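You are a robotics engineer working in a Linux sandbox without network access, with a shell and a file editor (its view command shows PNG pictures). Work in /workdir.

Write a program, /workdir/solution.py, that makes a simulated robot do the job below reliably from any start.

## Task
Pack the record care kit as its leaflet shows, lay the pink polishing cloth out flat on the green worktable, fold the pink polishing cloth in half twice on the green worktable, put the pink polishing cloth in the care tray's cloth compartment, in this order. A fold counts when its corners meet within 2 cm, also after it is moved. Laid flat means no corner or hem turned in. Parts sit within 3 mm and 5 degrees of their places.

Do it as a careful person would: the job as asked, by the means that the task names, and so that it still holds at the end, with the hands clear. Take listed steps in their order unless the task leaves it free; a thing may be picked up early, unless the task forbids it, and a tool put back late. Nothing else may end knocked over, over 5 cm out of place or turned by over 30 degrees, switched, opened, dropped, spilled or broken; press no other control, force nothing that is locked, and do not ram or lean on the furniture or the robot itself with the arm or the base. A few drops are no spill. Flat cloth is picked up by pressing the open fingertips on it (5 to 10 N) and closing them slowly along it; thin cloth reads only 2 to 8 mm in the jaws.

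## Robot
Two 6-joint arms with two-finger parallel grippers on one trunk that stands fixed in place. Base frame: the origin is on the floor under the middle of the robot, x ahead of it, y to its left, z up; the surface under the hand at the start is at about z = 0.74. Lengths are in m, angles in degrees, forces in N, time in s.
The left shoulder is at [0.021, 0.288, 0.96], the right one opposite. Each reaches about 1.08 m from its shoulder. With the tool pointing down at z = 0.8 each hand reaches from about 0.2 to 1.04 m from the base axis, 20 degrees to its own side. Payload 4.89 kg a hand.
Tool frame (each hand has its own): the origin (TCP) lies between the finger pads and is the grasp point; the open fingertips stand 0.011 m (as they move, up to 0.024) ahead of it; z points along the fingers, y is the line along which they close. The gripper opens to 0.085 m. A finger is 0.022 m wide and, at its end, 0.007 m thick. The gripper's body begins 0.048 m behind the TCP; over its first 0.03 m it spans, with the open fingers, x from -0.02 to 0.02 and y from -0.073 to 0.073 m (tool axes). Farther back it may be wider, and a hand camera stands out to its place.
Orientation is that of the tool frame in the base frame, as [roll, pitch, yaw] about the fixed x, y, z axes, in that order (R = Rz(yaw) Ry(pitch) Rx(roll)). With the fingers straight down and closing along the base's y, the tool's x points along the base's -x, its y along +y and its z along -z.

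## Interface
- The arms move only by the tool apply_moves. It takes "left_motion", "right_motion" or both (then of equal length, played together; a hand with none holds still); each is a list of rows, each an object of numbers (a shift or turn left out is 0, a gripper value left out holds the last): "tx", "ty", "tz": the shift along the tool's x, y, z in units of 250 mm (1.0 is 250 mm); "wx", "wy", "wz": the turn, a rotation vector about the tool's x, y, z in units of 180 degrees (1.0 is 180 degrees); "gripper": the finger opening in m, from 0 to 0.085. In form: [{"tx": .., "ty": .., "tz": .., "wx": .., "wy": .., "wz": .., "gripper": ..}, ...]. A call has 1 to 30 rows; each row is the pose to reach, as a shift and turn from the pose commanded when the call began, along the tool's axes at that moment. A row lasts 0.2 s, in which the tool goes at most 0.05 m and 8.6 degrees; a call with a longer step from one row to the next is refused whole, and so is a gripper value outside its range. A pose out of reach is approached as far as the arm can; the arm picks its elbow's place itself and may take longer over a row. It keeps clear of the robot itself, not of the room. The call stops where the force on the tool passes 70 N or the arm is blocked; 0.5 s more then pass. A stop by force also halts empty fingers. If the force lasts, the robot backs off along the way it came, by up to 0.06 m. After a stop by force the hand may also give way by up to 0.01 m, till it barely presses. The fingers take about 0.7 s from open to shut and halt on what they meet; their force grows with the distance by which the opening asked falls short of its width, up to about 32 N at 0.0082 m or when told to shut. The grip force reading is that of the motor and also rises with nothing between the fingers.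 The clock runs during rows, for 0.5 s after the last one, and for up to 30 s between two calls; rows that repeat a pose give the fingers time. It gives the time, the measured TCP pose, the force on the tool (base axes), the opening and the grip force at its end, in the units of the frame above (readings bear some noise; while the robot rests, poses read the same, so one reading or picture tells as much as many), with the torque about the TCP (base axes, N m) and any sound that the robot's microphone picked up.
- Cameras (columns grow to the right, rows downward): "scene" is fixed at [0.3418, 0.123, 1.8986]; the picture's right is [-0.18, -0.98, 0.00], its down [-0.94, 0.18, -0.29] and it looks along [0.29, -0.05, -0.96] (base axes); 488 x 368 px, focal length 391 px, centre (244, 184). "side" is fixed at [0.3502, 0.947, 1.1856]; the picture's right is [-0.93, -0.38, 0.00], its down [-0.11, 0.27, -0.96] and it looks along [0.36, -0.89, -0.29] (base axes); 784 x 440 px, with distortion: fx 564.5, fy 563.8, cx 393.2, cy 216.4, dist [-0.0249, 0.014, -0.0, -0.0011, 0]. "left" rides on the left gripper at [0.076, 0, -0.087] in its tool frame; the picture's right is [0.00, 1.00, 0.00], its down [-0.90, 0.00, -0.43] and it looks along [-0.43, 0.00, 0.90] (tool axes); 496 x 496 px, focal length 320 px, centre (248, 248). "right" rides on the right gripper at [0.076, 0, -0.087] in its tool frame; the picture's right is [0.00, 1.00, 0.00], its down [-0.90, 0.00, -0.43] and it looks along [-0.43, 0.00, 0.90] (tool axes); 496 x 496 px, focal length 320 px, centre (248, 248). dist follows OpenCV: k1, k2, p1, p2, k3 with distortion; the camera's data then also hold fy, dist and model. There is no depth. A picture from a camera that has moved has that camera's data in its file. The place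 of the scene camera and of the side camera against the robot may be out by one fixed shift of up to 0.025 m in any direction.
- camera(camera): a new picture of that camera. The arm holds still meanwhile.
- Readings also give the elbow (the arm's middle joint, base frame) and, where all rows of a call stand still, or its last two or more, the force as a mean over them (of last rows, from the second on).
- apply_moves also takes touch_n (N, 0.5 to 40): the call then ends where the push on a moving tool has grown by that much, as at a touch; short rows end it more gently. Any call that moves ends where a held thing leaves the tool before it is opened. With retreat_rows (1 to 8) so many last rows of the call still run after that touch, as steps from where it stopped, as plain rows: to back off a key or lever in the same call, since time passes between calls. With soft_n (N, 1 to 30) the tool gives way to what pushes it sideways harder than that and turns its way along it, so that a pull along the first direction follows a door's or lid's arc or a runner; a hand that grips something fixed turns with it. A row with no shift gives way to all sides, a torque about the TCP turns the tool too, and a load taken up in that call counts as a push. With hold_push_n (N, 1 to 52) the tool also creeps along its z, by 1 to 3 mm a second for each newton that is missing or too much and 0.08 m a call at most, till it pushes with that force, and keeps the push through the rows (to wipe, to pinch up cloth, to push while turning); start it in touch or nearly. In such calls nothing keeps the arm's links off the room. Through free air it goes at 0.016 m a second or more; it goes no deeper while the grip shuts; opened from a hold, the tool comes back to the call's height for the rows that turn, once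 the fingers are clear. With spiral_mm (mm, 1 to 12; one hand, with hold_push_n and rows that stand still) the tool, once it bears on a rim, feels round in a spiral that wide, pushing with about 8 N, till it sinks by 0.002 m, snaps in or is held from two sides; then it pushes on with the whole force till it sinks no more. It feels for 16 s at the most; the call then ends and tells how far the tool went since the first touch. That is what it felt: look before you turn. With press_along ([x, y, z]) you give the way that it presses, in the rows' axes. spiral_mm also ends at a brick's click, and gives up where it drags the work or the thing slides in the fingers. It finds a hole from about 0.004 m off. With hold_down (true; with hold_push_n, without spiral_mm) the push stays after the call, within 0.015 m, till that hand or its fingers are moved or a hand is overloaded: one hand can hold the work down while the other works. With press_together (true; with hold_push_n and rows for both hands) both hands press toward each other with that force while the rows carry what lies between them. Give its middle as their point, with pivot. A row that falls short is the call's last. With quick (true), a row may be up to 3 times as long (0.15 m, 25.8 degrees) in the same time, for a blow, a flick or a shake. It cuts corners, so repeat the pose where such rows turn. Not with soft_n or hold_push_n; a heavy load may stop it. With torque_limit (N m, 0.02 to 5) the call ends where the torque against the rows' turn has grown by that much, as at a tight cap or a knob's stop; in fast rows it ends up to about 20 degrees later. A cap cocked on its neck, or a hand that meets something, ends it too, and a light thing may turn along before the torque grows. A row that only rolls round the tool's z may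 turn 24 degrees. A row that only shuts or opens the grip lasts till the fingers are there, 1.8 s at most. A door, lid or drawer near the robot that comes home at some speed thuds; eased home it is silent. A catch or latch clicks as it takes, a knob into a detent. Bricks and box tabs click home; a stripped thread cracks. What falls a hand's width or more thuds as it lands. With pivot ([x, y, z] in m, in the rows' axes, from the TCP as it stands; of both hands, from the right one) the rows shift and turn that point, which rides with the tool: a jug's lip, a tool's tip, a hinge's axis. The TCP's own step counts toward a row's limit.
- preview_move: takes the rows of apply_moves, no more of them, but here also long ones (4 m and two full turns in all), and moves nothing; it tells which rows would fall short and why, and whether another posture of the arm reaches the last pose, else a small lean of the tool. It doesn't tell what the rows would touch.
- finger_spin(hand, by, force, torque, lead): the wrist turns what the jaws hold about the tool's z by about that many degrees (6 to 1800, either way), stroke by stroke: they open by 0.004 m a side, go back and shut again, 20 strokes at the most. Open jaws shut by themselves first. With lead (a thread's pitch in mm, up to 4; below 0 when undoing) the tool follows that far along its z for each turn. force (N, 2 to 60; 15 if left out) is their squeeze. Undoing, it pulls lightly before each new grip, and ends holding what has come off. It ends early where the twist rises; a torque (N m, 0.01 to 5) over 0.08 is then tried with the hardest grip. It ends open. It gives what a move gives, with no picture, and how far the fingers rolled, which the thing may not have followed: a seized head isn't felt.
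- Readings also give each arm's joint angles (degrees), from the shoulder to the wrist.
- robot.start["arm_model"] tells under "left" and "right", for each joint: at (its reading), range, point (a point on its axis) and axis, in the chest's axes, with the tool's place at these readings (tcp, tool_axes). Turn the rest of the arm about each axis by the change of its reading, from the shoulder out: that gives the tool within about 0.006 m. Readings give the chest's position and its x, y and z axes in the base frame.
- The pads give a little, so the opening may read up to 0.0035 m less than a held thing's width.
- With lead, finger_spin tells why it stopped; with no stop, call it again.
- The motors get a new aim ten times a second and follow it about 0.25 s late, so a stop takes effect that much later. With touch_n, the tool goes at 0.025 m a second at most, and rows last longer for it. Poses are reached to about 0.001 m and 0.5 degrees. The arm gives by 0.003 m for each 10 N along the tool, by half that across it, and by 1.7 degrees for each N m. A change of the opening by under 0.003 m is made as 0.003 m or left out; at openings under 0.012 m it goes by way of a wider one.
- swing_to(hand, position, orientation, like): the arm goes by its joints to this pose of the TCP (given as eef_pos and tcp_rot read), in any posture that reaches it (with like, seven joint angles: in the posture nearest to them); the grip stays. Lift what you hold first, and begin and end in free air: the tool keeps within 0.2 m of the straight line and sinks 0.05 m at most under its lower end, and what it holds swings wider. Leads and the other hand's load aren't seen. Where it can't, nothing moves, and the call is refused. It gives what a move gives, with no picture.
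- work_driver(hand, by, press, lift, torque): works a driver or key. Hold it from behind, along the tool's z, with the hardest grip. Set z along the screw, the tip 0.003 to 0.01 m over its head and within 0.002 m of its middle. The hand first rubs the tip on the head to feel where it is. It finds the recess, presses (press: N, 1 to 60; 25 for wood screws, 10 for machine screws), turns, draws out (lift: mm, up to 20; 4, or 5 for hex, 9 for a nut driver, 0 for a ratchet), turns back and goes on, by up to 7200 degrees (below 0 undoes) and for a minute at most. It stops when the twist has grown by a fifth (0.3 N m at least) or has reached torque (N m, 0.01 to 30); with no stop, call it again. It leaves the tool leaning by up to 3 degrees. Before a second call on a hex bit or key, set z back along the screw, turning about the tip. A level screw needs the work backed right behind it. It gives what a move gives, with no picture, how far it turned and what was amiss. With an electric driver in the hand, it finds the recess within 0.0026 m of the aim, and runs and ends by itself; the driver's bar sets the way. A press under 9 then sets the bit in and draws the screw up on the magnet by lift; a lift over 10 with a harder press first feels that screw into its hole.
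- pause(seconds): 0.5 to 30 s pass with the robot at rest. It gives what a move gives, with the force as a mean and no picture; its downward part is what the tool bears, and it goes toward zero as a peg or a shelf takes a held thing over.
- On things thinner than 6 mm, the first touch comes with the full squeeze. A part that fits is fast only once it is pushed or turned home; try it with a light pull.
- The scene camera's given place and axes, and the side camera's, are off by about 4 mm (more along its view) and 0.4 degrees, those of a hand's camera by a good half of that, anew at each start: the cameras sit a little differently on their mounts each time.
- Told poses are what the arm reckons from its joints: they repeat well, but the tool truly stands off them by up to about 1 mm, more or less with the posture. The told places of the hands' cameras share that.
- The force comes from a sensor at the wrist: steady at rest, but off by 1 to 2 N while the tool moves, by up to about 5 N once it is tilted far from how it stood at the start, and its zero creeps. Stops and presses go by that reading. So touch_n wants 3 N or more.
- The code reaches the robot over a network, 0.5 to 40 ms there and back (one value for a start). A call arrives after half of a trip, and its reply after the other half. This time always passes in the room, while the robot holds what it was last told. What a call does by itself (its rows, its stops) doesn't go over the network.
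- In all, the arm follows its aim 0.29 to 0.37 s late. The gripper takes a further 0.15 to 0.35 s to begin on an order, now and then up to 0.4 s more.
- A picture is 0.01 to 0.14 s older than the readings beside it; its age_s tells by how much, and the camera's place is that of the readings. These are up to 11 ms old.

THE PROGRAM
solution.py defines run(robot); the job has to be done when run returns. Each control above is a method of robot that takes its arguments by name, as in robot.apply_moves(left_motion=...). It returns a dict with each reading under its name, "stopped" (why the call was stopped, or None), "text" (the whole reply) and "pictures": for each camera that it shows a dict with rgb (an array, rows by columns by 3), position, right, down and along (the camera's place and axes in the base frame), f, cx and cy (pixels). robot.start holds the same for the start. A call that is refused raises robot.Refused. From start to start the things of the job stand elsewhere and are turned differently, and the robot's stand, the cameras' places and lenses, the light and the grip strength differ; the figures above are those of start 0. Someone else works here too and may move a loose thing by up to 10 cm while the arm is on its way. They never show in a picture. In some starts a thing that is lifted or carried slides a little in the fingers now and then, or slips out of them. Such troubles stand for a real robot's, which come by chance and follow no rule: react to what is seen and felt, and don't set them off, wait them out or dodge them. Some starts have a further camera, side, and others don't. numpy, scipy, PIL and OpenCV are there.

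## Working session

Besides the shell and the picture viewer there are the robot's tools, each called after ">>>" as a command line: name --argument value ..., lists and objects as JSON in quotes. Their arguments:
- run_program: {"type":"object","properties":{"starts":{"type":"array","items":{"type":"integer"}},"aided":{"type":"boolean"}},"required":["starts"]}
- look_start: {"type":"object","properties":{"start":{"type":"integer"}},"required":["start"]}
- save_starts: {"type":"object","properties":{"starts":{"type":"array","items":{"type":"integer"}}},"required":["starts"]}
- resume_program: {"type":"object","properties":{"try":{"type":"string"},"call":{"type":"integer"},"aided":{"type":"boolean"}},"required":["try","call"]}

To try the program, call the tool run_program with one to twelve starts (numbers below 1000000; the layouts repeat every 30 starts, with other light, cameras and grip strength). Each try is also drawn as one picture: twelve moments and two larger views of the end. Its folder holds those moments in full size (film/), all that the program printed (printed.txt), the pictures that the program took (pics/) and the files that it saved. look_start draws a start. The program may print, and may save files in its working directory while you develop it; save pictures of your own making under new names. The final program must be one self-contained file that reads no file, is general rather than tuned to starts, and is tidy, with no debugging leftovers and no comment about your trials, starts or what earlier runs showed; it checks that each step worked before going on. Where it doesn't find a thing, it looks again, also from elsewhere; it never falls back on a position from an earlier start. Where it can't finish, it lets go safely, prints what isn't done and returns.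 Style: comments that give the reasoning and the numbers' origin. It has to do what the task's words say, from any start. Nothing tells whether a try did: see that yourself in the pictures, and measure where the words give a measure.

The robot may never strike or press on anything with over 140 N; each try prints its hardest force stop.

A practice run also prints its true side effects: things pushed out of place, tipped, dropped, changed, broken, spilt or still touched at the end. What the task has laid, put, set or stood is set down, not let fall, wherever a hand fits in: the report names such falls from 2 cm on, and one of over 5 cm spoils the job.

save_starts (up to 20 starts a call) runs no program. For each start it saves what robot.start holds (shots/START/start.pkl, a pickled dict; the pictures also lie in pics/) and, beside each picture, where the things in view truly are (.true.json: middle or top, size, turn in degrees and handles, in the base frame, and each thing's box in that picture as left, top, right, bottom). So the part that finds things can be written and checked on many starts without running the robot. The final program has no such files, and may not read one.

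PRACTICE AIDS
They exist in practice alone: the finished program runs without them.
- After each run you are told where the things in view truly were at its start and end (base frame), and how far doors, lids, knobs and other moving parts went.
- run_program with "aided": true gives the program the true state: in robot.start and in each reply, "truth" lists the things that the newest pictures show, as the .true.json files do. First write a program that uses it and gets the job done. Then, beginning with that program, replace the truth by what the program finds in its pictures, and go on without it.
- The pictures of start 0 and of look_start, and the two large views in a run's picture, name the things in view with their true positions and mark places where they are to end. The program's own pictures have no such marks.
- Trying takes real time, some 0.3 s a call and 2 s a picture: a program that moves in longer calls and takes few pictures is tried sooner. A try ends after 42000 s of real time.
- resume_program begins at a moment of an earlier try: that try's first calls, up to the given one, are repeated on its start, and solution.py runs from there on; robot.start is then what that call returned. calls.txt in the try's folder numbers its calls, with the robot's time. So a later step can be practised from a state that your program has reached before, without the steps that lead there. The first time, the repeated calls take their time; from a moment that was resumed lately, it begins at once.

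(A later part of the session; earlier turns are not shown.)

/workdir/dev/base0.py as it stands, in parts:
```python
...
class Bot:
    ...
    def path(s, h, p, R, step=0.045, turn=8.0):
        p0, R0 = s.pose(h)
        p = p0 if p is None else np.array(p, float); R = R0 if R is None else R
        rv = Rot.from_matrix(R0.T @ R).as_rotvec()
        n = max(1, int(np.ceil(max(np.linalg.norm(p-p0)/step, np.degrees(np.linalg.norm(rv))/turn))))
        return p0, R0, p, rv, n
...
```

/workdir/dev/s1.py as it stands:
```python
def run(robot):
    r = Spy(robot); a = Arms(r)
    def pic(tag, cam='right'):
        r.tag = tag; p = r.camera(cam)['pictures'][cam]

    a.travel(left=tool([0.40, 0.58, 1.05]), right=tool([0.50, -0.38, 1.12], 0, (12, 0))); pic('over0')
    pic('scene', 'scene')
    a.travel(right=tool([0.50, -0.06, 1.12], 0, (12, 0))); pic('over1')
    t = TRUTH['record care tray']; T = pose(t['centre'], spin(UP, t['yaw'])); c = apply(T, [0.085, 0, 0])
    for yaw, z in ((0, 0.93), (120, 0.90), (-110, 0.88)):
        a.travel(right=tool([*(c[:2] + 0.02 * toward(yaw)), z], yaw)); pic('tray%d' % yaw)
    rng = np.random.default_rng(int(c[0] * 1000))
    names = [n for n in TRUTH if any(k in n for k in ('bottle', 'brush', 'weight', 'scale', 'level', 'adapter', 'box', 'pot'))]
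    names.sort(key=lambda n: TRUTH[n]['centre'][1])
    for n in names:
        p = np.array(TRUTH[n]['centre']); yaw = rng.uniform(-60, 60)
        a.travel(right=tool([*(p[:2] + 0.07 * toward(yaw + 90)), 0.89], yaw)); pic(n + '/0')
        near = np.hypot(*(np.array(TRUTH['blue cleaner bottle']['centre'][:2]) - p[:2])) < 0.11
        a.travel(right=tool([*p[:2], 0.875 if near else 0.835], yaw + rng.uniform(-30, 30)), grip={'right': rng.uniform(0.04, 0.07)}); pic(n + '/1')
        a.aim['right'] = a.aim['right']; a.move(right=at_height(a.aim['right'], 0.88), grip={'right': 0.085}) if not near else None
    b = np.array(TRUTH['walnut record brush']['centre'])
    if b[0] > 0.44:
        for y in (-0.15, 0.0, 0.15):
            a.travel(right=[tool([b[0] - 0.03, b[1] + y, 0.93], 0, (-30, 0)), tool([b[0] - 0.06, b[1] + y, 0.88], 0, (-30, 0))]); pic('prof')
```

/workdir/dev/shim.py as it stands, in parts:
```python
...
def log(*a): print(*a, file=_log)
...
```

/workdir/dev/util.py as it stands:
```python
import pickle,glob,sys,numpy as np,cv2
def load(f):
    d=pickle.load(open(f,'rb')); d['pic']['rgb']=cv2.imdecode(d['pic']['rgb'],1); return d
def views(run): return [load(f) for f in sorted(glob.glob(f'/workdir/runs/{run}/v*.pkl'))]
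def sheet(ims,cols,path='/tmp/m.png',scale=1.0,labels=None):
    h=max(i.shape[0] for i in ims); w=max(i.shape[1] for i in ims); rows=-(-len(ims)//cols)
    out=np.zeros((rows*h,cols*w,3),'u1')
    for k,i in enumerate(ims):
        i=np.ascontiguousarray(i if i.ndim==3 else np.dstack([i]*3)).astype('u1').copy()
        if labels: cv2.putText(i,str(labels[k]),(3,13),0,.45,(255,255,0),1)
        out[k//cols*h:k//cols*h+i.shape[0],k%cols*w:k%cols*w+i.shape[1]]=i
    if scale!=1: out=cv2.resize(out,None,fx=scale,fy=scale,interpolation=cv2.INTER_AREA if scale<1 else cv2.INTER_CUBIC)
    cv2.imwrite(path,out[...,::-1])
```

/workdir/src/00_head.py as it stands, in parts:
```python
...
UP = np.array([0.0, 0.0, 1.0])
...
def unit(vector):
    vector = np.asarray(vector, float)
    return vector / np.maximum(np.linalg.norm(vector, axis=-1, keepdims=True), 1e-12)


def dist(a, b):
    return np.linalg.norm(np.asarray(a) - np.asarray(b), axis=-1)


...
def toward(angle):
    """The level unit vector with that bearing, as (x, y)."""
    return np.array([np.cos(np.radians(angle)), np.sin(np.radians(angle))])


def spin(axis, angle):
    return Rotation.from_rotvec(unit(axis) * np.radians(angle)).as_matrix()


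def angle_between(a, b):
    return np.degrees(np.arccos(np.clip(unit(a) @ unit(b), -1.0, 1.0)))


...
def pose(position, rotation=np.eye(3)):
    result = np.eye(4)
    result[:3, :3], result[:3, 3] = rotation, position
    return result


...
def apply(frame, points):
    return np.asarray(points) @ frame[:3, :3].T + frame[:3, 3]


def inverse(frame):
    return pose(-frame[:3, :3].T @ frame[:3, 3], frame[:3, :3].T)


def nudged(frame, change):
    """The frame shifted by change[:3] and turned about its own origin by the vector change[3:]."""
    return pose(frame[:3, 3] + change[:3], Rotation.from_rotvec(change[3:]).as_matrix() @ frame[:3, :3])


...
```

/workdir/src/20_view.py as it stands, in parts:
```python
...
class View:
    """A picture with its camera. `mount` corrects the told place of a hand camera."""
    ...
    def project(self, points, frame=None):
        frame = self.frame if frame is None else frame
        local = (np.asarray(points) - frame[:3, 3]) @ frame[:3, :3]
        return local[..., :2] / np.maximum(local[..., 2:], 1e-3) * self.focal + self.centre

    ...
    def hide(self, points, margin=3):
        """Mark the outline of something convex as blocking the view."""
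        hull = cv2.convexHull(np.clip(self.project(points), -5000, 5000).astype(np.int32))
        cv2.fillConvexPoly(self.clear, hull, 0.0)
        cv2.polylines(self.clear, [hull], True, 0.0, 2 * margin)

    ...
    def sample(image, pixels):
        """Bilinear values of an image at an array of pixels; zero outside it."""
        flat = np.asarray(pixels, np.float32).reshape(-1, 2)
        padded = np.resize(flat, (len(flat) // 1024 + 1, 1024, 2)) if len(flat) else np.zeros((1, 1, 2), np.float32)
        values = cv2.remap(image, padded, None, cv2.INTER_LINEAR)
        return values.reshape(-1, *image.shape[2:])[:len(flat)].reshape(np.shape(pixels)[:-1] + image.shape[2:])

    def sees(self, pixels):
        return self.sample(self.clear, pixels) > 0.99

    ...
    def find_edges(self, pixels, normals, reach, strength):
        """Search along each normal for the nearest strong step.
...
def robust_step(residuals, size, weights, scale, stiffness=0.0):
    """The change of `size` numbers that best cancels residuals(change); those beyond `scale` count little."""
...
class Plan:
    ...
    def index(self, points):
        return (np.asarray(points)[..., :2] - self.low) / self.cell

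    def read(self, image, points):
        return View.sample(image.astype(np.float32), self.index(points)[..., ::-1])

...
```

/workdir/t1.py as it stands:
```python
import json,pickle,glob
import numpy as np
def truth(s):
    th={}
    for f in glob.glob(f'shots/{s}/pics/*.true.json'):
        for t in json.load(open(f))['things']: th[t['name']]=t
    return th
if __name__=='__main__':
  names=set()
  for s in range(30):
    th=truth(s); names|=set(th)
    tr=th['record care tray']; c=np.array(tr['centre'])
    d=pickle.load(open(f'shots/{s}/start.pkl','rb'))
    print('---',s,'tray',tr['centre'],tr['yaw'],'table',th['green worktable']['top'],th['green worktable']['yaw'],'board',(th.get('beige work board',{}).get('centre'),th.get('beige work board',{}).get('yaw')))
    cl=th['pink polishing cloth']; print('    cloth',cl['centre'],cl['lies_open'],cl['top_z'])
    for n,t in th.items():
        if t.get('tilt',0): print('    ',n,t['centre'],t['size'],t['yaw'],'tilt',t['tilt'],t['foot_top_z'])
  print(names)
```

```bash
cd /workdir && cat > src/30_shape.py <<'E'
class Part:
    """One part of the kit: its shape, its pocket and where the fingers take it.

    The part's frame has its origin in the middle of its foot and z up. All figures come in mm.
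    size:   (diameter,) or (length, width)
    rings:  (inset from that outline, height, colour of the band that leads to this ring) from the
            foot upward; `top` is the colour inside the last ring
    pocket: its place along and across the tray, and its turn
    grip:   (width at the grip, height of the fingertips over the foot)
    marks:  further outlines on the top, as (x, size, colour)
    """

    def __init__(self, name, size, rings, top, pocket, grip, marks=()):
        self.name, self.round = name, len(size) == 1
        self.size = np.array(size) / 1000
        self.inset, self.level = np.array([ring[:2] for ring in rings], float).T / 1000
        self.colours = [ring[2] for ring in rings] + [top]
        self.height = self.level[-1]
        self.radius = np.linalg.norm(self.size) / 2
        self.pocket = pose([pocket[0] / 1000, pocket[1] / 1000, POCKET_FLOOR], spin(UP, pocket[2]))
        self.grip_width, self.grip_height = np.array(grip) / 1000
        self.marks = [(x / 1000, np.array(mark) / 1000, colour) for x, mark, colour in marks]
        self.build_edges()
        self.build_skin()

    def band_normals(self, band, outward):
        """Normals of the band that leads to that ring; the foot and the top count as bands too."""
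        if band in (0, len(self.level)):
            return np.tile(UP if band else -UP, (len(outward), 1))
        rise, run = self.level[band] - self.level[band - 1], self.inset[band] - self.inset[band - 1]
        return unit(np.column_stack([outward * rise, np.full(len(outward), run)]))

    def band_points(self, band, ring_points):
        """Points in rows across that band; ring_points gives one row for an inset."""
        ends = np.column_stack([self.inset, self.level])[band - 1:band + 1]
        count = int(np.ceil(dist(*ends) / 0.004))
        rows = ends[0] + (np.arange(count)[:, None] + 0.5) / count * (ends[1] - ends[0])
        return [np.insert(ring_points(inset), 2, z, axis=1) for inset, z in rows]

    def build_edges(self):
        """Points on all edges: place, direction, the normals of the two faces, and whether it is a crease."""
        edges = []
        for ring, (inset, z) in enumerate(zip(self.inset, self.level)):
            points, outward = outline(self.size - 2 * inset, 0.003)
            edges.append((np.insert(points, 2, z, axis=1), np.cross(UP, np.insert(outward, 2, 0, axis=1)),
                          self.band_normals(ring, outward), self.band_normals(ring + 1, outward), True))
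        for x, size, _ in self.marks:
            points, outward = outline(size, 0.003)
            up = np.tile(UP, (len(points), 1))
            edges.append((np.insert(points + [x, 0], 2, self.height, axis=1),
                          np.cross(UP, np.insert(outward, 2, 0, axis=1)), up, up, True))
        # Upright edges: a box has four; a round part has many, of which only the outline shows.
        sides = 32 if self.round else 4
        faces = toward(np.arange(sides) * 360 / sides).T
        corners = toward((np.arange(sides) + 0.5) * 360 / sides).T
        corners = corners if self.round else np.sign(corners)
        for band in range(1, len(self.level)):
            if self.level[band] - self.level[band - 1] > 0.003:
                first, second = self.band_normals(band, faces), self.band_normals(band, np.roll(faces, -1, 0))
                for row in self.band_points(band, lambda inset: corners * (self.size / 2 - inset)):
                    edges.append((row, unit(np.cross(first, second)), first, second, not self.round))
        self.edge, self.edge_way, self.edge_face, self.edge_other = (
            np.vstack([edge[k] for edge in edges]) for k in range(4))
        self.crease = np.concatenate([np.full(len(edge[0]), edge[4]) for edge in edges])

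    def build_skin(self):
        """Points all over the surface, with their normals and colours."""
        patches = []
        around, outward = outline(self.size, 0.005)
        for band in range(1, len(self.level)):
            if dist(*np.column_stack([self.inset, self.level])[band - 1:band + 1]) > 0.0025:
                for row in self.band_points(band, lambda inset: around * (1 - 2 * inset / self.size)):
                    patches.append((row, self.band_normals(band, outward), [self.colours[band]] * len(row)))
        grid = np.array(list(itertools.product(np.arange(-12, 13) * 0.004, repeat=2)))
        for band, ring in ((0, 0), (len(self.level), -1)):
            points = grid[outside(self.size - 2 * self.inset[ring], grid) < -0.001]
            colours = np.array([self.colours[band]] * len(points), object)
            for x, size, colour in self.marks if band else ():
                colours[outside(size, points - [x, 0]) < 0] = colour
            patches.append((np.insert(points, 2, self.level[ring], axis=1), self.band_normals(band, points), colours))
        self.skin, self.skin_normal = (np.vstack([patch[k] for patch in patches]) for k in range(2))
        self.skin_colour = np.array([COLOUR_NAMES.index(name) for patch in patches for name in patch[2]])

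    def distance(self, points):
        """Distance of points (in the part's frame) from the part; each band counts with its wider end."""
        across = outside(self.size, points)[..., None] + np.minimum(self.inset[1:], self.inset[:-1])
        above = np.maximum(points[..., 2:] - self.level[1:], self.level[:-1] - points[..., 2:])
        inside = np.minimum(np.maximum(across, above), 0)
        return (np.hypot(np.maximum(across, 0), np.maximum(above, 0)) + inside).min(-1)

    def unhidden(self, points, eye):
        """Which surface points the part itself leaves in sight, found by stepping along their rays."""
        steps = points[:, None] + unit(eye - points)[:, None] * np.geomspace(0.002, 0.05, 9)[:, None]
        depth = outside(self.size, steps) + np.interp(steps[..., 2], self.level, self.inset)
        return ~((depth < -0.0004) & (steps[..., 2] > 0.0003) & (steps[..., 2] < self.height - 0.0003)).any(1)

    def edges_from(self, eye):
        """Points and directions of the edges that show from there (all in the part's frame)."""
        front, other = (((eye - self.edge) * face).sum(1) > 0 for face in (self.edge_face, self.edge_other))
        shown = np.flatnonzero((front != other) | (front & self.crease))
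        shown = shown[self.unhidden(self.edge[shown], eye)]
        return self.edge[shown], self.edge_way[shown]

    def skin_from(self, eye):
        """Surface points that show from there, their colours, and how squarely each faces the eye."""
        facing = (unit(eye - self.skin) * self.skin_normal).sum(1)
        shown = np.flatnonzero(facing > 0.2)
        shown = shown[self.unhidden(self.skin[shown], eye)]
        return self.skin[shown], self.skin_colour[shown], facing[shown]

    def middle(self, frame):
        return apply(frame, UP * self.height / 2)


E
cat > src/25_kit.py <<'E'
# ------------------------------------------------------------------------------------------------
# The kit
# ------------------------------------------------------------------------------------------------

# Heights in the tray. Its frame has z = 0 on the room's floor, and x along it toward the pockets.
POCKET_FLOOR, FOAM_TOP, TRAY_TOP = 0.755, 0.765, 0.773
TRAY_SIZE = np.array([0.420, 0.190])
POCKET_PLAY = 0.002                 # a pocket is this much wider than its part
COLOUR_NAMES = ['green','lime','white','velvet','walnut','purple','black','display','silver','red','yellow','orange','blue','brass','label']


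def outline(size, spacing):
    """Points round a circle (size: diameter) or a rectangle (length, width), and their outward normals."""
    if len(size) == 1:
        outward = toward(np.linspace(0, 360, max(6, round(np.pi * size[0] / spacing)), endpoint=False)).T
        return outward * size[0] / 2, outward
    points, normals = [], []
    for outward in np.array([[1.0, 0], [0, 1], [-1, 0], [0, -1]]):
        count = max(2, round(abs(outward[::-1] @ size) / spacing))
        points.append((outward / 2 + outward[::-1] * ((np.arange(count)[:, None] + 0.5) / count - 0.5)) * size)
        normals.append(np.tile(outward, (count, 1)))
    return np.vstack(points), np.vstack(normals)


def outside(size, points):
    """How far points lie outside such an outline; negative within."""
    if len(size) == 1:
        return np.hypot(points[..., 0], points[..., 1]) - size[0] / 2
    return np.maximum(abs(points[..., 0]) - size[0] / 2, abs(points[..., 1]) - size[1] / 2)


E
cat > src/32_parts.py <<'E'
KIT = [
    Part("bubble level", (32,), [(0, 0, "green"), (0, 21, "green"), (4, 22, "green")], "lime", (179, -62, 0), (32, 12), [(0,(5,),'white')]),
    Part("record brush", (102, 34), [(2, 0, "velvet"), (2, 8, "velvet"), (0, 8, "walnut"), (0, 29, "walnut"), (3, 32, "walnut")], "walnut", (86, -62, 0), (34, 14)),
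    Part("gel pot", (42,), [(1, 0, "purple"), (1, 17, "purple"), (0, 17, "purple"), (0, 26, "purple")], "purple", (-6, -60, 0), (42, 13)),
    Part("stylus scale", (66, 36), [(0, 0, "black"), (0, 22, "black")], "black", (159, 0, 0), (36, 12), [(-19, (20,), "white"), (12, (32, 22), "display")]),
    Part("record weight", (56,), [(0, 0, "silver"), (0, 16, "silver"), (2, 18, "silver"), (13, 18, "silver"), (13, 36, "silver"), (15, 38, "silver")], "silver", (64, -2, 0), (30, 21)),
    Part("stylus box", (40, 26), [(0, 0, "red"), (0, 26, "red")], "red", (-8, -2, 90), (26, 13)),
    Part("stylus brush", (18,), [(0, 0, "yellow"), (0, 38, "yellow"), (3.5, 39, "yellow"), (3.5, 50, "black")], "black", (174, 58, 0), (18, 20)),
    Part("orange bottle", (24,), [(0, 0, "orange"), (0, 7, "orange"), (0, 29, "label"), (0, 36, "orange"), (4.5, 42, "orange"), (4.5, 55, "white")], "white", (116, 58, 0), (24, 18)),
    Part("blue bottle", (36,), [(0, 0, "blue"), (0, 14, "blue"), (0, 52, "label"), (0, 66, "blue"), (7.5, 76, "blue"), (7.5, 95, "white")], "white", (54, 58, 0), (36, 45)),
    Part("spindle adapter", (38,), [(0, 0, "brass"), (0, 16, "brass"), (12, 32, "brass")], "brass", (-6, 58, 0), (38, 10)),
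]
E
cat > dev/lib.py <<'E'
import sys,glob; sys.path.insert(0,'/workdir/dev')
from util import *
for f in sorted(glob.glob('/workdir/src/*.py')): exec(compile(open(f).read(),f,'exec'))
np.set_printoptions(precision=3,suppress=True,linewidth=200)
TN=dict(zip([p.name for p in KIT],['green bubble level','walnut record brush','purple stylus gel pot','black stylus scale','silver record weight','red stylus box','yellow stylus brush','orange cleaner bottle','blue cleaner bottle','brass spindle adapter']))
def true_pose(part,t): return pose(np.array(t['centre'])-UP*part.height/2,spin(UP,t['yaw']))
def overlay(V,part,T,size=240,pad=1.25,draw=True):
    c=V.project(part.middle(T)); r=pad*np.hypot(part.radius,part.height/2)*V.focal/max((part.middle(T)-V.eye)@V.frame[:3,2],.05); s=size/2/r
    im=cv2.warpAffine(V.rgb,np.array([[s,0,size/2-s*c[0]],[0,s,size/2-s*c[1]]]),(size,size),flags=cv2.INTER_CUBIC).clip(0,255).astype('u1')
    if draw:
        for p in (V.project(apply(T,part.edges_from(apply(inverse(T),V.eye))[0]))-c)*s+size/2: cv2.circle(im,(int(round(p[0]*4)),int(round(p[1]*4))),3,(0,255,255),-1,cv2.LINE_AA,2)
    return im
E
cat > /tmp/ov.py <<'E'
from lib import *
M=pickle.load(open('/tmp/mounts.pkl','rb'))
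ims=[]
vs=views('013_start0')+views('013_start12')[2:]; n0=len(views('013_start0'))
for part in KIT:
    c=[]
    for k,v in enumerate(vs):
        if v['camera']!='right': continue
        V=View(v['pic'],M['013_start0' if k<n0 else '013_start12'],v['last']['right_finger_gap']); T=true_pose(part,v['all'][TN[part.name]])
        d=V.eye-part.middle(T)
        if V.sees(V.project(apply(T,part.edge))).mean()>.97: c.append((angle_between(d,UP)-200*np.linalg.norm(d),V,T))
    c.sort(key=lambda x:-x[0])
    ims+=[overlay(V,part,T,300) for _,V,T in c[:2]]
sheet(ims,5)
E
cd dev; python /tmp/ov.py 2>&1 || PYTHONPATH=/workdir/dev python /tmp/ov.py
```

```text
Traceback (most recent call last):
  File "/tmp/ov.py", line 1, in <module>
    from lib import *
ModuleNotFoundError: No module named 'lib'Traceback (most recent call last):
  File "/tmp/ov.py", line 1, in <module>
    from lib import *
  File "/workdir/dev/lib.py", line 2, in <module>
    from util import *
  File "/workdir/dev/util.py", line 1, in <module>
    import pickle,glob,sys,numpy as np,cv2
ModuleNotFoundError: No module named 'cv2'
```

View /tmp/m.png

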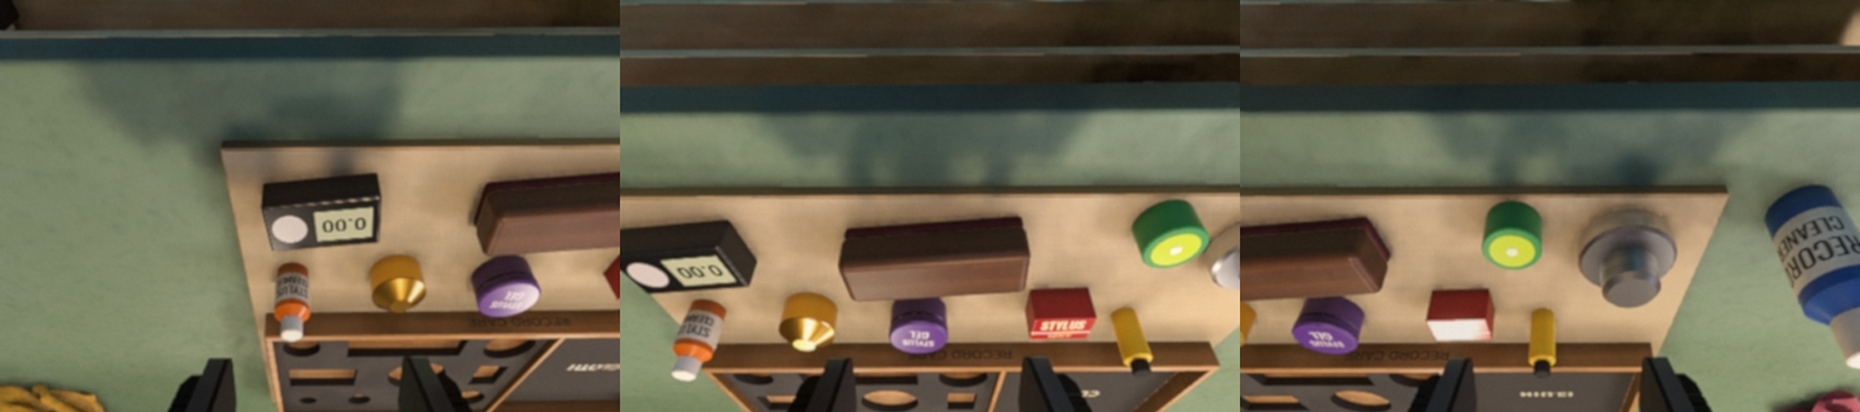

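```bash
cd /workdir/dev; cp /tmp/ov.py ov.py; cp /tmp/tray_fit.py tray_fit.py; cp /tmp/mounts.pkl mounts.pkl; rm -f /tmp/m.png; python ov.py
```

```text
(no output)
```

View /tmp/m.png

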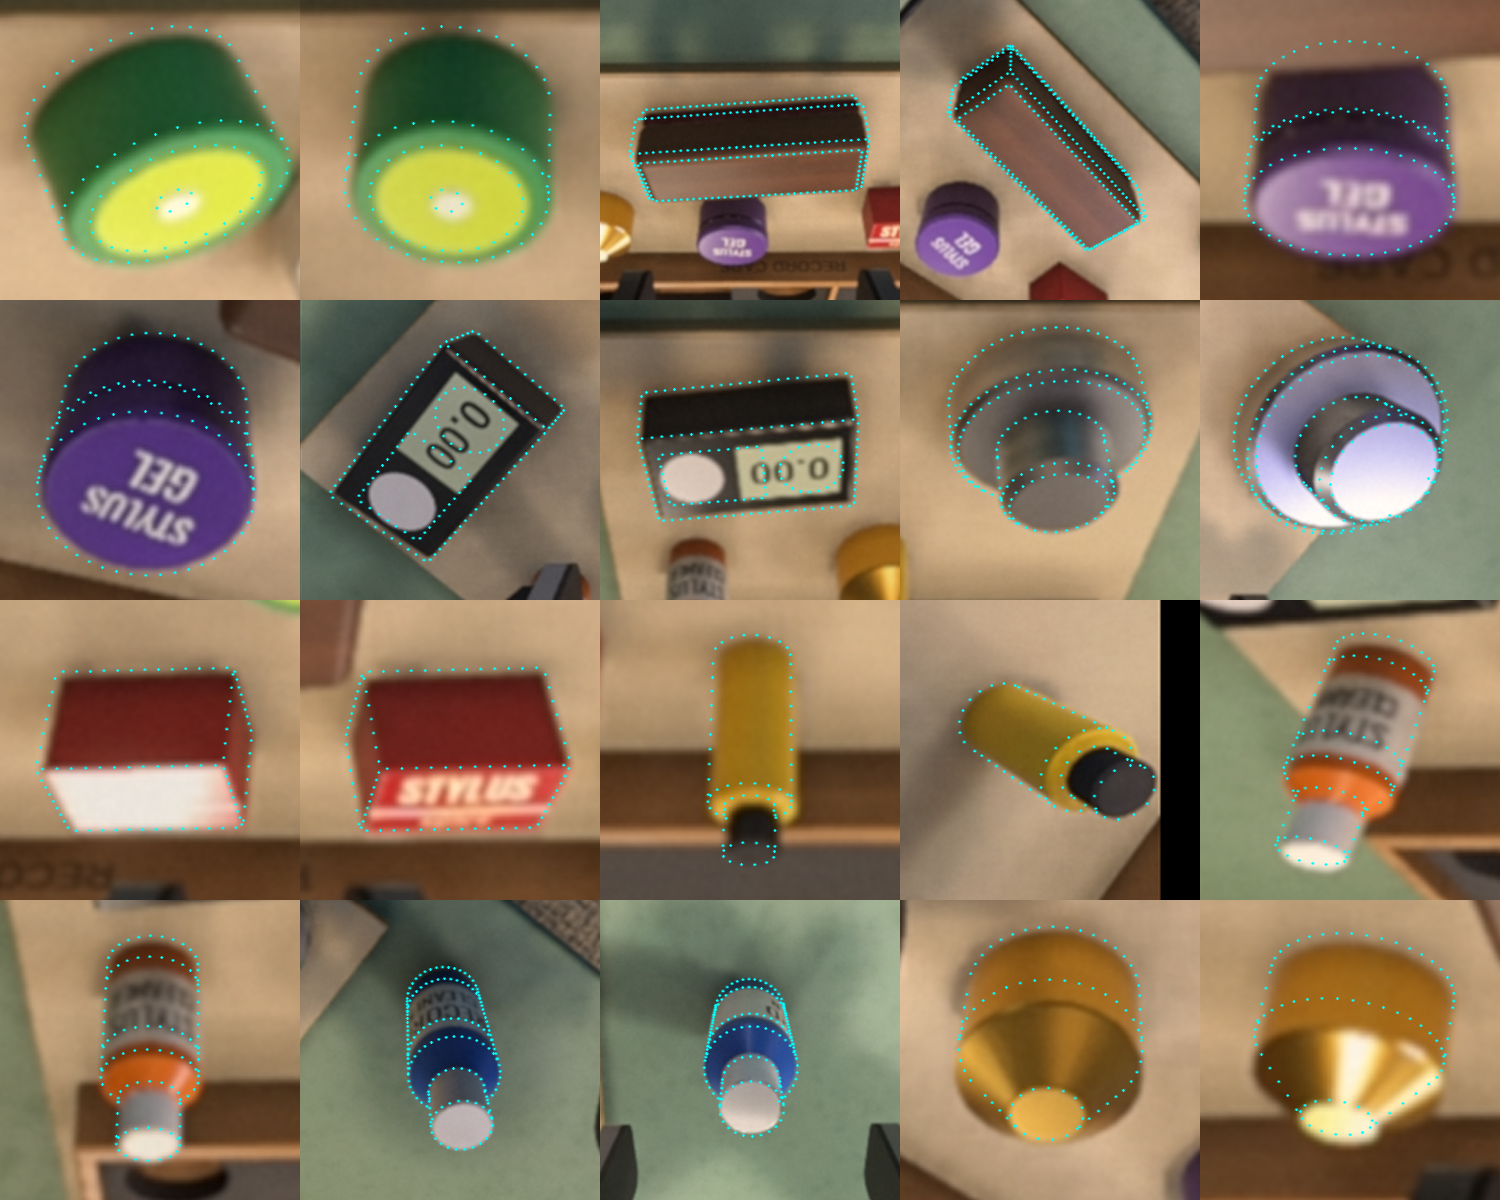

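```bash
cd /workdir && cat > src/40_fit.py <<'E'
def step_size(steps):
    return np.linalg.norm(steps, axis=-1) / np.sqrt(3)


def match_edges(part, frame, view, reach):
    """The part's edge points in that view, each with the step found for it, its normal and a weight."""
    points, ways = part.edges_from(apply(inverse(frame), view.eye))
    pixels, normals = view.normals(apply(frame, points), ways @ frame[:3, :3].T)
    found, weight = view.find_edges(pixels, normals, reach, step_size)
    return points, found, normals, weight


def refine(part, frame, views, free=(0, 1, 2, 3, 4, 5), reaches=(5, 3, 2, 2)):
    """Draw the part's edges onto those in the pictures; `free` picks among shifts and turns."""
    lift = pose(UP * part.height / 2)
    basis = np.eye(6)[list(free)]
    for reach in reaches:
        matches = [match_edges(part, frame, view, reach) for view in views]

        def moved(change):
            return nudged(frame @ lift, change @ basis) @ inverse(lift)

        def residuals(change):
            trial = moved(change)
            return np.concatenate([((view.project(apply(trial, points)) - found) * normals).sum(1)
                                   for view, (points, found, normals, _) in zip(views, matches)])

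        weights = np.concatenate([match[3] for match in matches])
        frame = moved(robust_step(residuals, len(basis), weights, reach / 3, basis @ [2e5, 2e5, 2e5, 100, 100, 100]))
    return frame


E
sed -i 's/\[(-19, (20,), "white"), (12, (32, 22), "display")\]/[(19.5, (20,), "white"), (-11, (32, 23), "display")]/; s/(0, 16, "brass"), (12, 32/(0, 21, "brass"), (12, 32/' src/32_parts.py
cat > dev/prof.py <<'E'
from lib import *
M=pickle.load(open('mounts.pkl','rb'))
R={r:[(View(v['pic'],M[r],v['last']['right_finger_gap']),v) for v in views(r) if v['camera']=='right'] for r in M}
for part in KIT:
    inst=[]
    for r,vs in R.items():
        t=vs[-1][1]['all'][TN[part.name]]
        if t['tilt']: continue
        T=true_pose(part,t)
        Vs=[V for V,v in vs if v['all'][TN[part.name]]['centre']==t['centre'] and dist(V.eye,T[:3,3])<.27 and V.sees(V.project(apply(T,part.edge))).mean()>.9]
        if not Vs: continue
        T2=refine(part,T,Vs,(0,1,5),(3,2,2)); inst+=[(V,T2) for V in Vs]
        T6=refine(part,T2,Vs)
        print('   ',r[4:],len(Vs),((T2-T)[:2,3]*1000).round(1),'6dof dz %.1f tilt %.1f'%((T6-T)[2,3]*1000,angle_between(T6[:3,2],UP)),end=';')
    print('\n',part.name,len(inst))
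    def score(size,z,x=0,n1=None,n2=None):
        tot=[]
        p,o=outline(size,.003); P=np.insert(p+[x,0],2,z,axis=1); W=np.cross(UP,np.insert(o,2,0,axis=1))
        for V,T in inst:
            eye=apply(inverse(T),V.eye)
            ok=(z>part.height-.004)|(((eye-P)[:,:2]*o).sum(1)>0)
            px,n=V.normals(apply(T,P[ok]),W[ok]@T[:3,:3].T)
            s=step_size(V.sample(V.smooth,px+.5*n)-V.sample(V.smooth,px-.5*n))*V.sees(px); tot.append(np.sqrt(s))
        return np.concatenate(tot).mean()
    seen=set()
    for ins,z in zip(part.inset,part.level):
        best=[(score(part.size-2*(ins+a),z+b),round((ins+a)*1000,1),round((z+b)*1000,1)) for a in np.arange(-1.5,1.6,.5)/1000 for b in np.arange(-3,3.1,1)/1000]
        best.sort(reverse=True); print('      ring',ins*1000,z*1000,'->',[(round(float(s),2),float(a),float(b)) for s,a,b in best[:3]])
    for x,size,_ in part.marks:
        best=[(round(float(score(size+np.array(d)[:len(size)]/1000,part.height,x+dx/1000)),2),x*1000+dx,(size*1000+d[:len(size)]).tolist()) for dx in(-2,-1,0,1,2) for d in itertools.product((-2,-1,0,1,2),repeat=len(size))]
        best.sort(reverse=True); print('      mark',best[:2])
E
cd dev; time python prof.py
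```

```text
    start0 12 [0.8 0.8] 6dof dz 0.3 tilt 0.4;    start13 9 [-0.3  0.6] 6dof dz 0.5 tilt 1.0;    start12 8 [-0.1 -0.1] 6dof dz 0.6 tilt 0.9;
 bubble level 29
      ring 0.0 0.0 -> [(3.02, 0.5, 0.0), (2.99, 0.0, 1.0), (2.96, 0.0, 2.0)]
      ring 0.0 21.0 -> [(3.24, 0.5, 22.0), (3.15, 0.0, 21.0), (3.14, 0.5, 21.0)]
      ring 4.0 22.0 -> [(4.46, 4.0, 22.0), (4.4, 4.0, 23.0), (4.11, 4.0, 21.0)]
      mark [(4.1, 0.0, [6.0]), (3.82, 0.0, [5.0])]
    start0 5 [1.1 0.5] 6dof dz -1.0 tilt 2.9;    start8 4 [-0.5  0.5] 6dof dz -1.3 tilt 0.6;    start13 6 [-0.1  0.9] 6dof dz -0.5 tilt 0.1;    start27 5 [0.7 0.8] 6dof dz -0.8 tilt 0.8;    start12 5 [0.3 0.3] 6dof dz -0.5 tilt 0.5;
 record brush 25
      ring 2.0 0.0 -> [(2.71, 1.0, 3.0), (2.7, 2.0, 0.0), (2.69, 2.0, 1.0)]
      ring 2.0 8.0 -> [(2.67, 0.5, 5.0), (2.53, 0.5, 6.0), (2.43, 1.0, 5.0)]
      ring 0.0 8.0 -> [(2.67, 0.5, 5.0), (2.53, 0.5, 6.0), (2.52, 0.0, 5.0)]
      ring 0.0 29.0 -> [(3.32, 0.5, 29.0), (3.23, 0.5, 30.0), (3.19, 0.0, 29.0)]
      ring 3.0 32.0 -> [(2.84, 1.5, 32.0), (2.8, 1.5, 31.0), (2.68, 1.5, 33.0)]
    start0 5 [0.8 0.8] 6dof dz -2.1 tilt 0.6;    start8 5 [-0.8  0.9] 6dof dz -1.5 tilt 0.3;    start13 5 [-0.5  0.6] 6dof dz -1.3 tilt 0.2;    start27 5 [0.5 0.5] 6dof dz -1.6 tilt 0.4;    start12 8 [-0.3  0.2] 6dof dz -1.6 tilt 0.5;
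 gel pot 28
      ring 1.0 0.0 -> [(3.46, 1.0, 1.0), (3.44, 1.0, 0.0), (3.43, 0.5, 2.0)]
      ring 1.0 17.0 -> [(2.56, 2.5, 20.0), (2.45, 2.0, 20.0), (2.45, 2.5, 19.0)]
      ring 0.0 17.0 -> [(2.28, 1.5, 20.0), (2.21, 1.0, 20.0), (2.16, 1.5, 19.0)]
      ring 0.0 26.0 -> [(3.17, 0.0, 25.0), (3.14, 0.5, 25.0), (3.13, 0.0, 24.0)]
    start0 7 [0.8 1.2] 6dof dz -0.9 tilt 2.4;    start12 5 [0.3 0.6] 6dof dz -1.0 tilt 4.2;
 stylus scale 12
      ring 0.0 0.0 -> [(2.92, 1.5, -2.0), (2.89, 1.5, -1.0), (2.84, 1.5, -3.0)]
      ring 0.0 22.0 -> [(3.4, 0.5, 21.0), (3.38, 0.0, 20.0), (3.32, 0.0, 21.0)]
      mark [(5.72, 19.5, [21.0]), (5.55, 19.5, [20.0])]
      mark [(5.27, -11.0, [32.0, 22.0]), (5.24, -11.0, [33.0, 22.0])]
    start0 9 [0.3 0.6] 6dof dz -1.7 tilt 0.8;    start13 5 [-0.5  0.6] 6dof dz -1.4 tilt 0.6;    start27 3 [0.6 0.9] 6dof dz -0.7 tilt 0.5;    start12 5 [-0.5 -0.2] 6dof dz -1.1 tilt 0.7;
 record weight 22
      ring 0.0 0.0 -> [(2.02, 1.5, -2.0), (2.01, 1.5, -3.0), (1.99, 1.5, -1.0)]
      ring 0.0 16.0 -> [(2.96, 1.5, 19.0), (2.95, 1.5, 18.0), (2.82, 1.5, 17.0)]
      ring 2.0 18.0 -> [(3.19, 2.0, 17.0), (3.14, 2.0, 16.0), (3.13, 2.5, 15.0)]
      ring 13.0 18.0 -> [(3.21, 12.0, 20.0), (3.19, 12.5, 18.0), (3.17, 12.5, 19.0)]
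      ring 13.0 36.0 -> [(3.16, 12.0, 35.0), (3.11, 14.5, 38.0), (3.03, 12.0, 36.0)]
      ring 15.0 38.0 -> [(3.52, 15.0, 38.0), (3.48, 15.0, 39.0), (3.24, 15.5, 39.0)]
    start0 9 [0.8 0.9] 6dof dz -0.9 tilt 0.9;    start8 7 [-0.7  0.9] 6dof dz -0.9 tilt 1.7;    start13 2 [-0.1  0.7] 6dof dz -2.4 tilt 0.7;    start27 4 [0.7 1. ] 6dof dz -1.2 tilt 0.7;    start12 5 [-0.1 -0.1] 6dof dz -0.8 tilt 0.9;
 stylus box 27
      ring 0.0 0.0 -> [(3.2, 0.0, 1.0), (3.18, 0.5, 0.0), (3.14, 0.5, -1.0)]
      ring 0.0 26.0 -> [(3.48, 0.0, 25.0), (3.45, 0.5, 25.0), (3.41, 0.5, 26.0)]
    start0 5 [1.3 1. ] 6dof dz 0.2 tilt 0.5;    start8 4 [-0.5  1. ] 6dof dz 0.9 tilt 0.0;    start13 5 [0.1 0.7] 6dof dz 0.4 tilt 0.4;    start27 5 [1. 1.] 6dof dz 0.6 tilt 0.4;    start12 6 [0.3 0.1] 6dof dz 0.4 tilt 0.6;
 stylus brush 25
      ring 0.0 0.0 -> [(2.95, 0.0, 1.0), (2.95, 0.0, 0.0), (2.94, 0.5, -1.0)]
      ring 0.0 38.0 -> [(2.72, -0.5, 40.0), (2.7, 0.0, 39.0), (2.68, -0.5, 39.0)]
      ring 3.5 39.0 -> [(4.87, 3.0, 41.0), (4.84, 3.5, 40.0), (4.65, 3.0, 42.0)]
      ring 3.5 50.0 -> [(3.72, 3.0, 48.0), (3.7, 3.0, 49.0), (3.64, 2.5, 47.0)]
    start0 5 [1.4 0.3] 6dof dz 2.3 tilt 0.4;    start8 4 [-0.1  0.7] 6dof dz 2.3 tilt 0.3;    start13 4 [1.  0.3] 6dof dz 2.0 tilt 0.5;    start27 4 [1.  0.5] 6dof dz 1.5 tilt 0.5;    start12 2 [ 0.9 -0.5] 6dof dz 0.6 tilt 0.8;
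 orange bottle 19
      ring 0.0 0.0 -> [(2.83, 0.5, -1.0), (2.81, 0.0, 0.0), (2.8, 1.0, -3.0)]
      ring 0.0 7.0 -> [(2.84, 0.0, 9.0), (2.84, -0.5, 10.0), (2.82, 0.5, 8.0)]
      ring 0.0 29.0 -> [(3.48, 0.0, 32.0), (3.46, 0.5, 31.0), (3.46, 0.5, 32.0)]
      ring 0.0 36.0 -> [(3.52, 0.0, 33.0), (3.49, -0.5, 34.0), (3.45, -0.5, 33.0)]
      ring 4.5 42.0 -> [(4.03, 5.0, 43.0), (4.02, 4.5, 44.0), (3.93, 4.5, 45.0)]
      ring 4.5 55.0 -> [(3.83, 5.0, 54.0), (3.79, 5.0, 55.0), (3.77, 5.5, 55.0)]
    start0 5 [0.5 0.5] 6dof dz -1.1 tilt 0.5;    start13 3 [-0.2  0.3] 6dof dz -1.2 tilt 0.3;    start27 4 [0.9 0.1] 6dof dz -1.2 tilt 0.2;    start12 2 [-0.1  0.1] 6dof dz -1.8 tilt 0.7;
 blue bottle 14
      ring 0.0 0.0 -> [(2.78, 0.5, -1.0), (2.78, 0.5, 0.0), (2.77, 0.0, 1.0)]
      ring 0.0 14.0 -> [(3.95, 0.0, 17.0), (3.91, 0.0, 16.0), (3.81, 0.5, 15.0)]
      ring 0.0 52.0 -> [(4.28, 0.5, 55.0), (4.16, 0.5, 54.0), (4.14, 1.0, 53.0)]
      ring 0.0 66.0 -> [(3.08, -1.5, 63.0), (2.83, -1.0, 63.0), (2.76, -1.5, 64.0)]
      ring 7.5 76.0 -> [(4.29, 7.5, 75.0), (4.22, 7.5, 74.0), (4.17, 8.0, 73.0)]
      ring 7.5 95.0 -> [(4.01, 7.5, 94.0), (3.89, 8.0, 95.0), (3.77, 7.5, 95.0)]
    start0 6 [1.3 0.7] 6dof dz 1.3 tilt 1.3;    start8 6 [-0.3  0.7] 6dof dz 1.0 tilt 1.1;    start13 8 [0.3 0.6] 6dof dz 2.0 tilt 1.2;    start27 8 [1.3 0.6] 6dof dz 1.4 tilt 1.2;    start12 5 [0.4 0.3] 6dof dz 1.1 tilt 0.8;
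 spindle adapter 33
      ring 0.0 0.0 -> [(2.68, 0.0, 0.0), (2.68, 0.5, -1.0), (2.67, 0.0, 1.0)]
      ring 0.0 21.0 -> [(3.23, 0.0, 22.0), (3.22, 0.0, 21.0), (3.17, 0.5, 20.0)]
      ring 12.0 32.0 -> [(2.81, 12.0, 32.0), (2.78, 11.5, 32.0), (2.69, 11.5, 31.0)]
real	0m8.938s
user	0m7.791s
sys	0m0.941s
```

```bash
cd /workdir && cat > src/32_parts.py <<'E'
# In the order of the leaflet (its steps 2, 3 and 4). Shapes and pockets are measured in close-ups.
KIT = [
    Part("bubble level", (32,), [(0, 0, "green"), (0, 21.5, "green"), (4, 22, "green")], "lime",
         pocket=(179, -62, 0), grip=(32, 12), marks=[(0, (6,), "white")]),
    Part("record brush", (102, 34), [(1, 0, "velvet"), (0, 7, "velvet"), (0, 29, "walnut"), (2, 31.5, "walnut")],
         "walnut", pocket=(86, -62, 0), grip=(34, 14)),
    Part("gel pot", (42,), [(0.5, 0, "purple"), (0, 25, "purple")], "purple",
         pocket=(-6, -60, 0), grip=(42, 13)),
    Part("stylus scale", (66, 36), [(0.5, 0, "black"), (0, 21, "black")], "black",
         pocket=(159, 0, 0), grip=(36, 12), marks=[(19.5, (21,), "white"), (-11, (32, 22), "display")]),
    Part("record weight", (56,), [(0, 0, "silver"), (0, 15, "silver"), (2, 17, "silver"), (12.5, 17, "silver"),
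                                  (12.5, 35, "silver"), (15, 38, "silver")], "silver",
         pocket=(64, -2, 0), grip=(31, 20)),
    Part("stylus box", (40, 26), [(0, 0, "red"), (0, 25.5, "red")], "red",
         pocket=(-8, -2, 90), grip=(26, 13)),
    Part("stylus brush", (18,), [(0, 0, "yellow"), (0, 40, "yellow"), (3, 40, "yellow"), (3, 49, "black")], "black",
         pocket=(174, 58, 0), grip=(18, 20)),
    Part("orange bottle", (24,), [(0, 0, "orange"), (0, 9, "orange"), (0, 32, "label"), (0, 38, "orange"),
                                  (5, 44, "orange"), (5, 54.5, "white")], "white",
         pocket=(116, 58, 0), grip=(24, 18)),
    Part("blue bottle", (36,), [(0, 0, "blue"), (0, 17, "blue"), (0, 54, "label"), (0, 65, "blue"),
                                (7.5, 75, "blue"), (7.5, 94.5, "white")], "white",
         pocket=(54, 58, 0), grip=(36, 42)),
    Part("spindle adapter", (38,), [(0, 0, "brass"), (0, 21.5, "brass"), (12, 32, "brass")], "brass",
         pocket=(-6, 58, 0), grip=(38, 12)),
]


E
cat > dev/colstat.py <<'E'
from lib import *
import json,collections
sys.path.insert(0,'/workdir'); import os; os.chdir('/workdir')
from t1 import truth
M=pickle.load(open('dev/mounts.pkl','rb'))
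items=[]
for r in M:
    for v in views(r):
        if v['camera']=='right' and 'leaflet' not in v['tag']: items.append((r,View(v['pic'],M[r],v['last']['right_finger_gap']),v['all'],False))
for s in range(30):
    d=pickle.load(open(f'shots/{s}/start.pkl','rb')); th=truth(s)
    for c in('left','right'): items.append((f'{s}{c}',View(d['pictures'][c],opening=.085),th,True))
S=collections.defaultdict(list); rng=np.random.default_rng(0)
for key,V,th,rough in items:
    out={}
    tb=th['green worktable']['top']; tr=th['record care tray']; T=pose([*tr['centre'][:2],0],spin(UP,tr['yaw']))
    poses={p:true_pose(p,th[TN[p.name]]) for p in KIT if TN[p.name] in th}
    for p,F in poses.items():
        if th[TN[p.name]]['tilt'] or V.sees(V.project(apply(F,p.edge))).mean()<.8: continue
        F=refine(p,F,[V],(0,1),(4,2))
        P,c,f=p.skin_from(apply(inverse(F),V.eye)); px=V.project(apply(F,P))
        e=V.project(apply(F,p.edges_from(apply(inverse(F),V.eye))[0])); ok=V.sees(px)&(dist(px[:,None],e).min(1)>2.5)
        for k in set(c): out.setdefault(COLOUR_NAMES[k],[]).append(V.sample(V.smooth,px[ok&(c==k)]))
    for p,F in poses.items(): V.hide(apply(F,p.edge) if not th[TN[p.name]]['tilt'] else p.middle(F)+.06*np.array(list(itertools.product((-1,1),repeat=3))),3)
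    def add(name,P):
        px=V.project(P); out.setdefault(name,[]).append(V.sample(V.smooth,px[V.sees(px)]))
    u=rng.uniform(-1,1,(600,2)); P=np.c_[u*[.113,.08]+[.085,0],np.full(600,.765)]
    add('foam',apply(T,P[np.all([outside(p.size,apply(inverse(p.pocket),P))>.006 for p in KIT],0)]))
    add('wood',apply(T,np.array([[*(p.pocket[:2,3]+rng.uniform(-.006,.006,2)),.755] for p in KIT[:6] for _ in range(20)])))
    add('felt',apply(T,np.c_[u[:200]*[.06,.06]+[-.121,0],np.full(200,.755)]))
    V.hide(apply(T,[[x,y,z] for x in(-.215,.215) for y in(-.1,.1) for z in(.749,.773)]))
    bc=np.array(tb[:2])+[-.115,-.02]; add('board',np.c_[u*[.168,.213]+bc,np.full(600,.749)])
    V.hide(np.array([[x+bc[0],y+bc[1],z] for x in(-.18,.18) for y in(-.225,.225) for z in(.74,.749)]))
    cl=th['pink polishing cloth']['centre']; add('pink',np.c_[u[:200]*.02+cl[:2],np.full(200,.755)])
    P=np.c_[u*[.2,.45]+tb[:2]+[-.05,.1],np.full(600,.74)]; add('table',P[dist(P,cl)>.2])
    for k,v in out.items():
        v=np.vstack(v)
        if len(v): S[k].append((key,v))
pickle.dump(dict(S),open('/tmp/colstat.pkl','wb'))
def feat(c): l=np.log(c+10); return np.c_[l[:,0]-l[:,1],l[:,2]-l[:,1],l.mean(1)]
ims=[]
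for k,l in S.items():
    c=np.vstack([v[rng.integers(len(v),size=min(len(v),60))] for _,v in l]); f=feat(c); q=np.percentile(f,[5,50,95],axis=0)
    print('%-8s'%k,len(c),np.median(c,0).round(),'a',q[:,0].round(2),'b',q[:,1].round(2),'L',np.exp(q[:,2]).round())
    im=np.full((220,260,3),255,'u1'); im[:,90]=200; im[90]=200
    for (a,b,_),cc in zip(f[:4000],c): cv2.circle(im,(int(90+a*90),int(90-b*70)),1,tuple(map(int,cc*.85)),-1)
    cv2.putText(im,k,(150,15),0,.5,(0,0,0)); ims.append(im)
sheet(ims,6)
t=collections.defaultdict(list)
for key,v in S['table']:
    if len(v)>20: t[key].append(np.median(feat(v),0))
print(np.percentile([np.median(v,0) for v in t.values()],[0,5,50,95,100],axis=0))
E
cd dev; time python colstat.py
```

```text
green    1184 [53. 97. 55.] a [-0.83 -0.51 -0.22] b [-0.64 -0.49 -0.33] L [ 48.  77. 132.]
lime     772 [196. 209.  73.] a [-0.15 -0.08 -0.01] b [-1.06 -0.96 -0.58] L [114. 155. 215.]
white    1765 [177. 168. 165.] a [-0.07  0.04  0.09] b [-0.1  -0.02  0.09] L [113. 180. 258.]
walnut   3060 [109.  78.  61.] a [0.19 0.29 0.37] b [-0.3  -0.2  -0.09] L [ 47.  91. 127.]
purple   4080 [112.  72. 142.] a [0.09 0.3  0.49] b [0.04 0.46 0.83] L [ 49. 116. 215.]
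black    1431 [41. 38. 34.] a [-0.02  0.08  0.16] b [-0.21 -0.07  0.06] L [ 29.  48. 117.]
display  866 [146. 145. 121.] a [-0.03  0.01  0.07] b [-0.22 -0.16 -0.09] L [ 85. 147. 228.]
red      4352 [183.  76.  71.] a [0.15 0.63 1.22] b [-0.23 -0.12  0.04] L [ 45. 111. 220.]
yellow   1725 [153. 118.  35.] a [0.15 0.24 0.32] b [-1.28 -1.06 -0.74] L [ 73.  97. 127.]
brass    4365 [120.  83.  30.] a [0.07 0.32 0.41] b [-1.05 -0.84 -0.36] L [ 53.  78. 203.]
foam     5356 [82. 75. 72.] a [-0.    0.07  0.12] b [-0.1  -0.02  0.06] L [ 61.  87. 104.]
wood     5753 [169. 123.  81.] a [0.22 0.29 0.35] b [-0.47 -0.36 -0.25] L [ 83. 129. 165.]
felt     6367 [82. 75. 72.] a [0.01 0.06 0.11] b [-0.11 -0.02  0.05] L [ 65.  86. 113.]
board    8608 [177. 153. 125.] a [0.06 0.13 0.18] b [-0.26 -0.18 -0.1 ] L [ 98. 160. 207.]
table    6410 [121. 139. 114.] a [-0.18 -0.12 -0.06] b [-0.25 -0.17 -0.1 ] L [ 90. 134. 166.]
silver   2425 [122. 112. 112.] a [-0.04  0.05  0.12] b [-0.14 -0.03  0.23] L [ 54. 124. 253.]
label    1411 [122. 120. 112.] a [-0.11  0.02  0.11] b [-0.18 -0.06  0.06] L [ 79. 128. 187.]
blue     1314 [ 42.  72. 133.] a [-0.58 -0.45 -0.2 ] b [0.24 0.56 0.68] L [ 50.  85. 110.]
orange   452 [160.  79.  32.] a [0.4  0.61 0.71] b [-1.09 -0.7  -0.31] L [ 53.  85. 128.]
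velvet   6 [111.  88.  67.] a [0.2  0.2  0.33] b [-0.26 -0.24 -0.17] L [ 54.  97. 101.]
pink     1697 [126.  56.  74.] a [0.51 0.71 0.84] b [0.07 0.25 0.34] L [ 46.  91. 149.]
[[-0.199 -0.264  4.658]
 [-0.169 -0.219  4.678]
 [-0.132 -0.162  4.889]
 [-0.081 -0.11   5.066]
 [-0.065 -0.082  5.114]]
real	0m5.422s
user	0m3.673s
sys	0m1.250s
```

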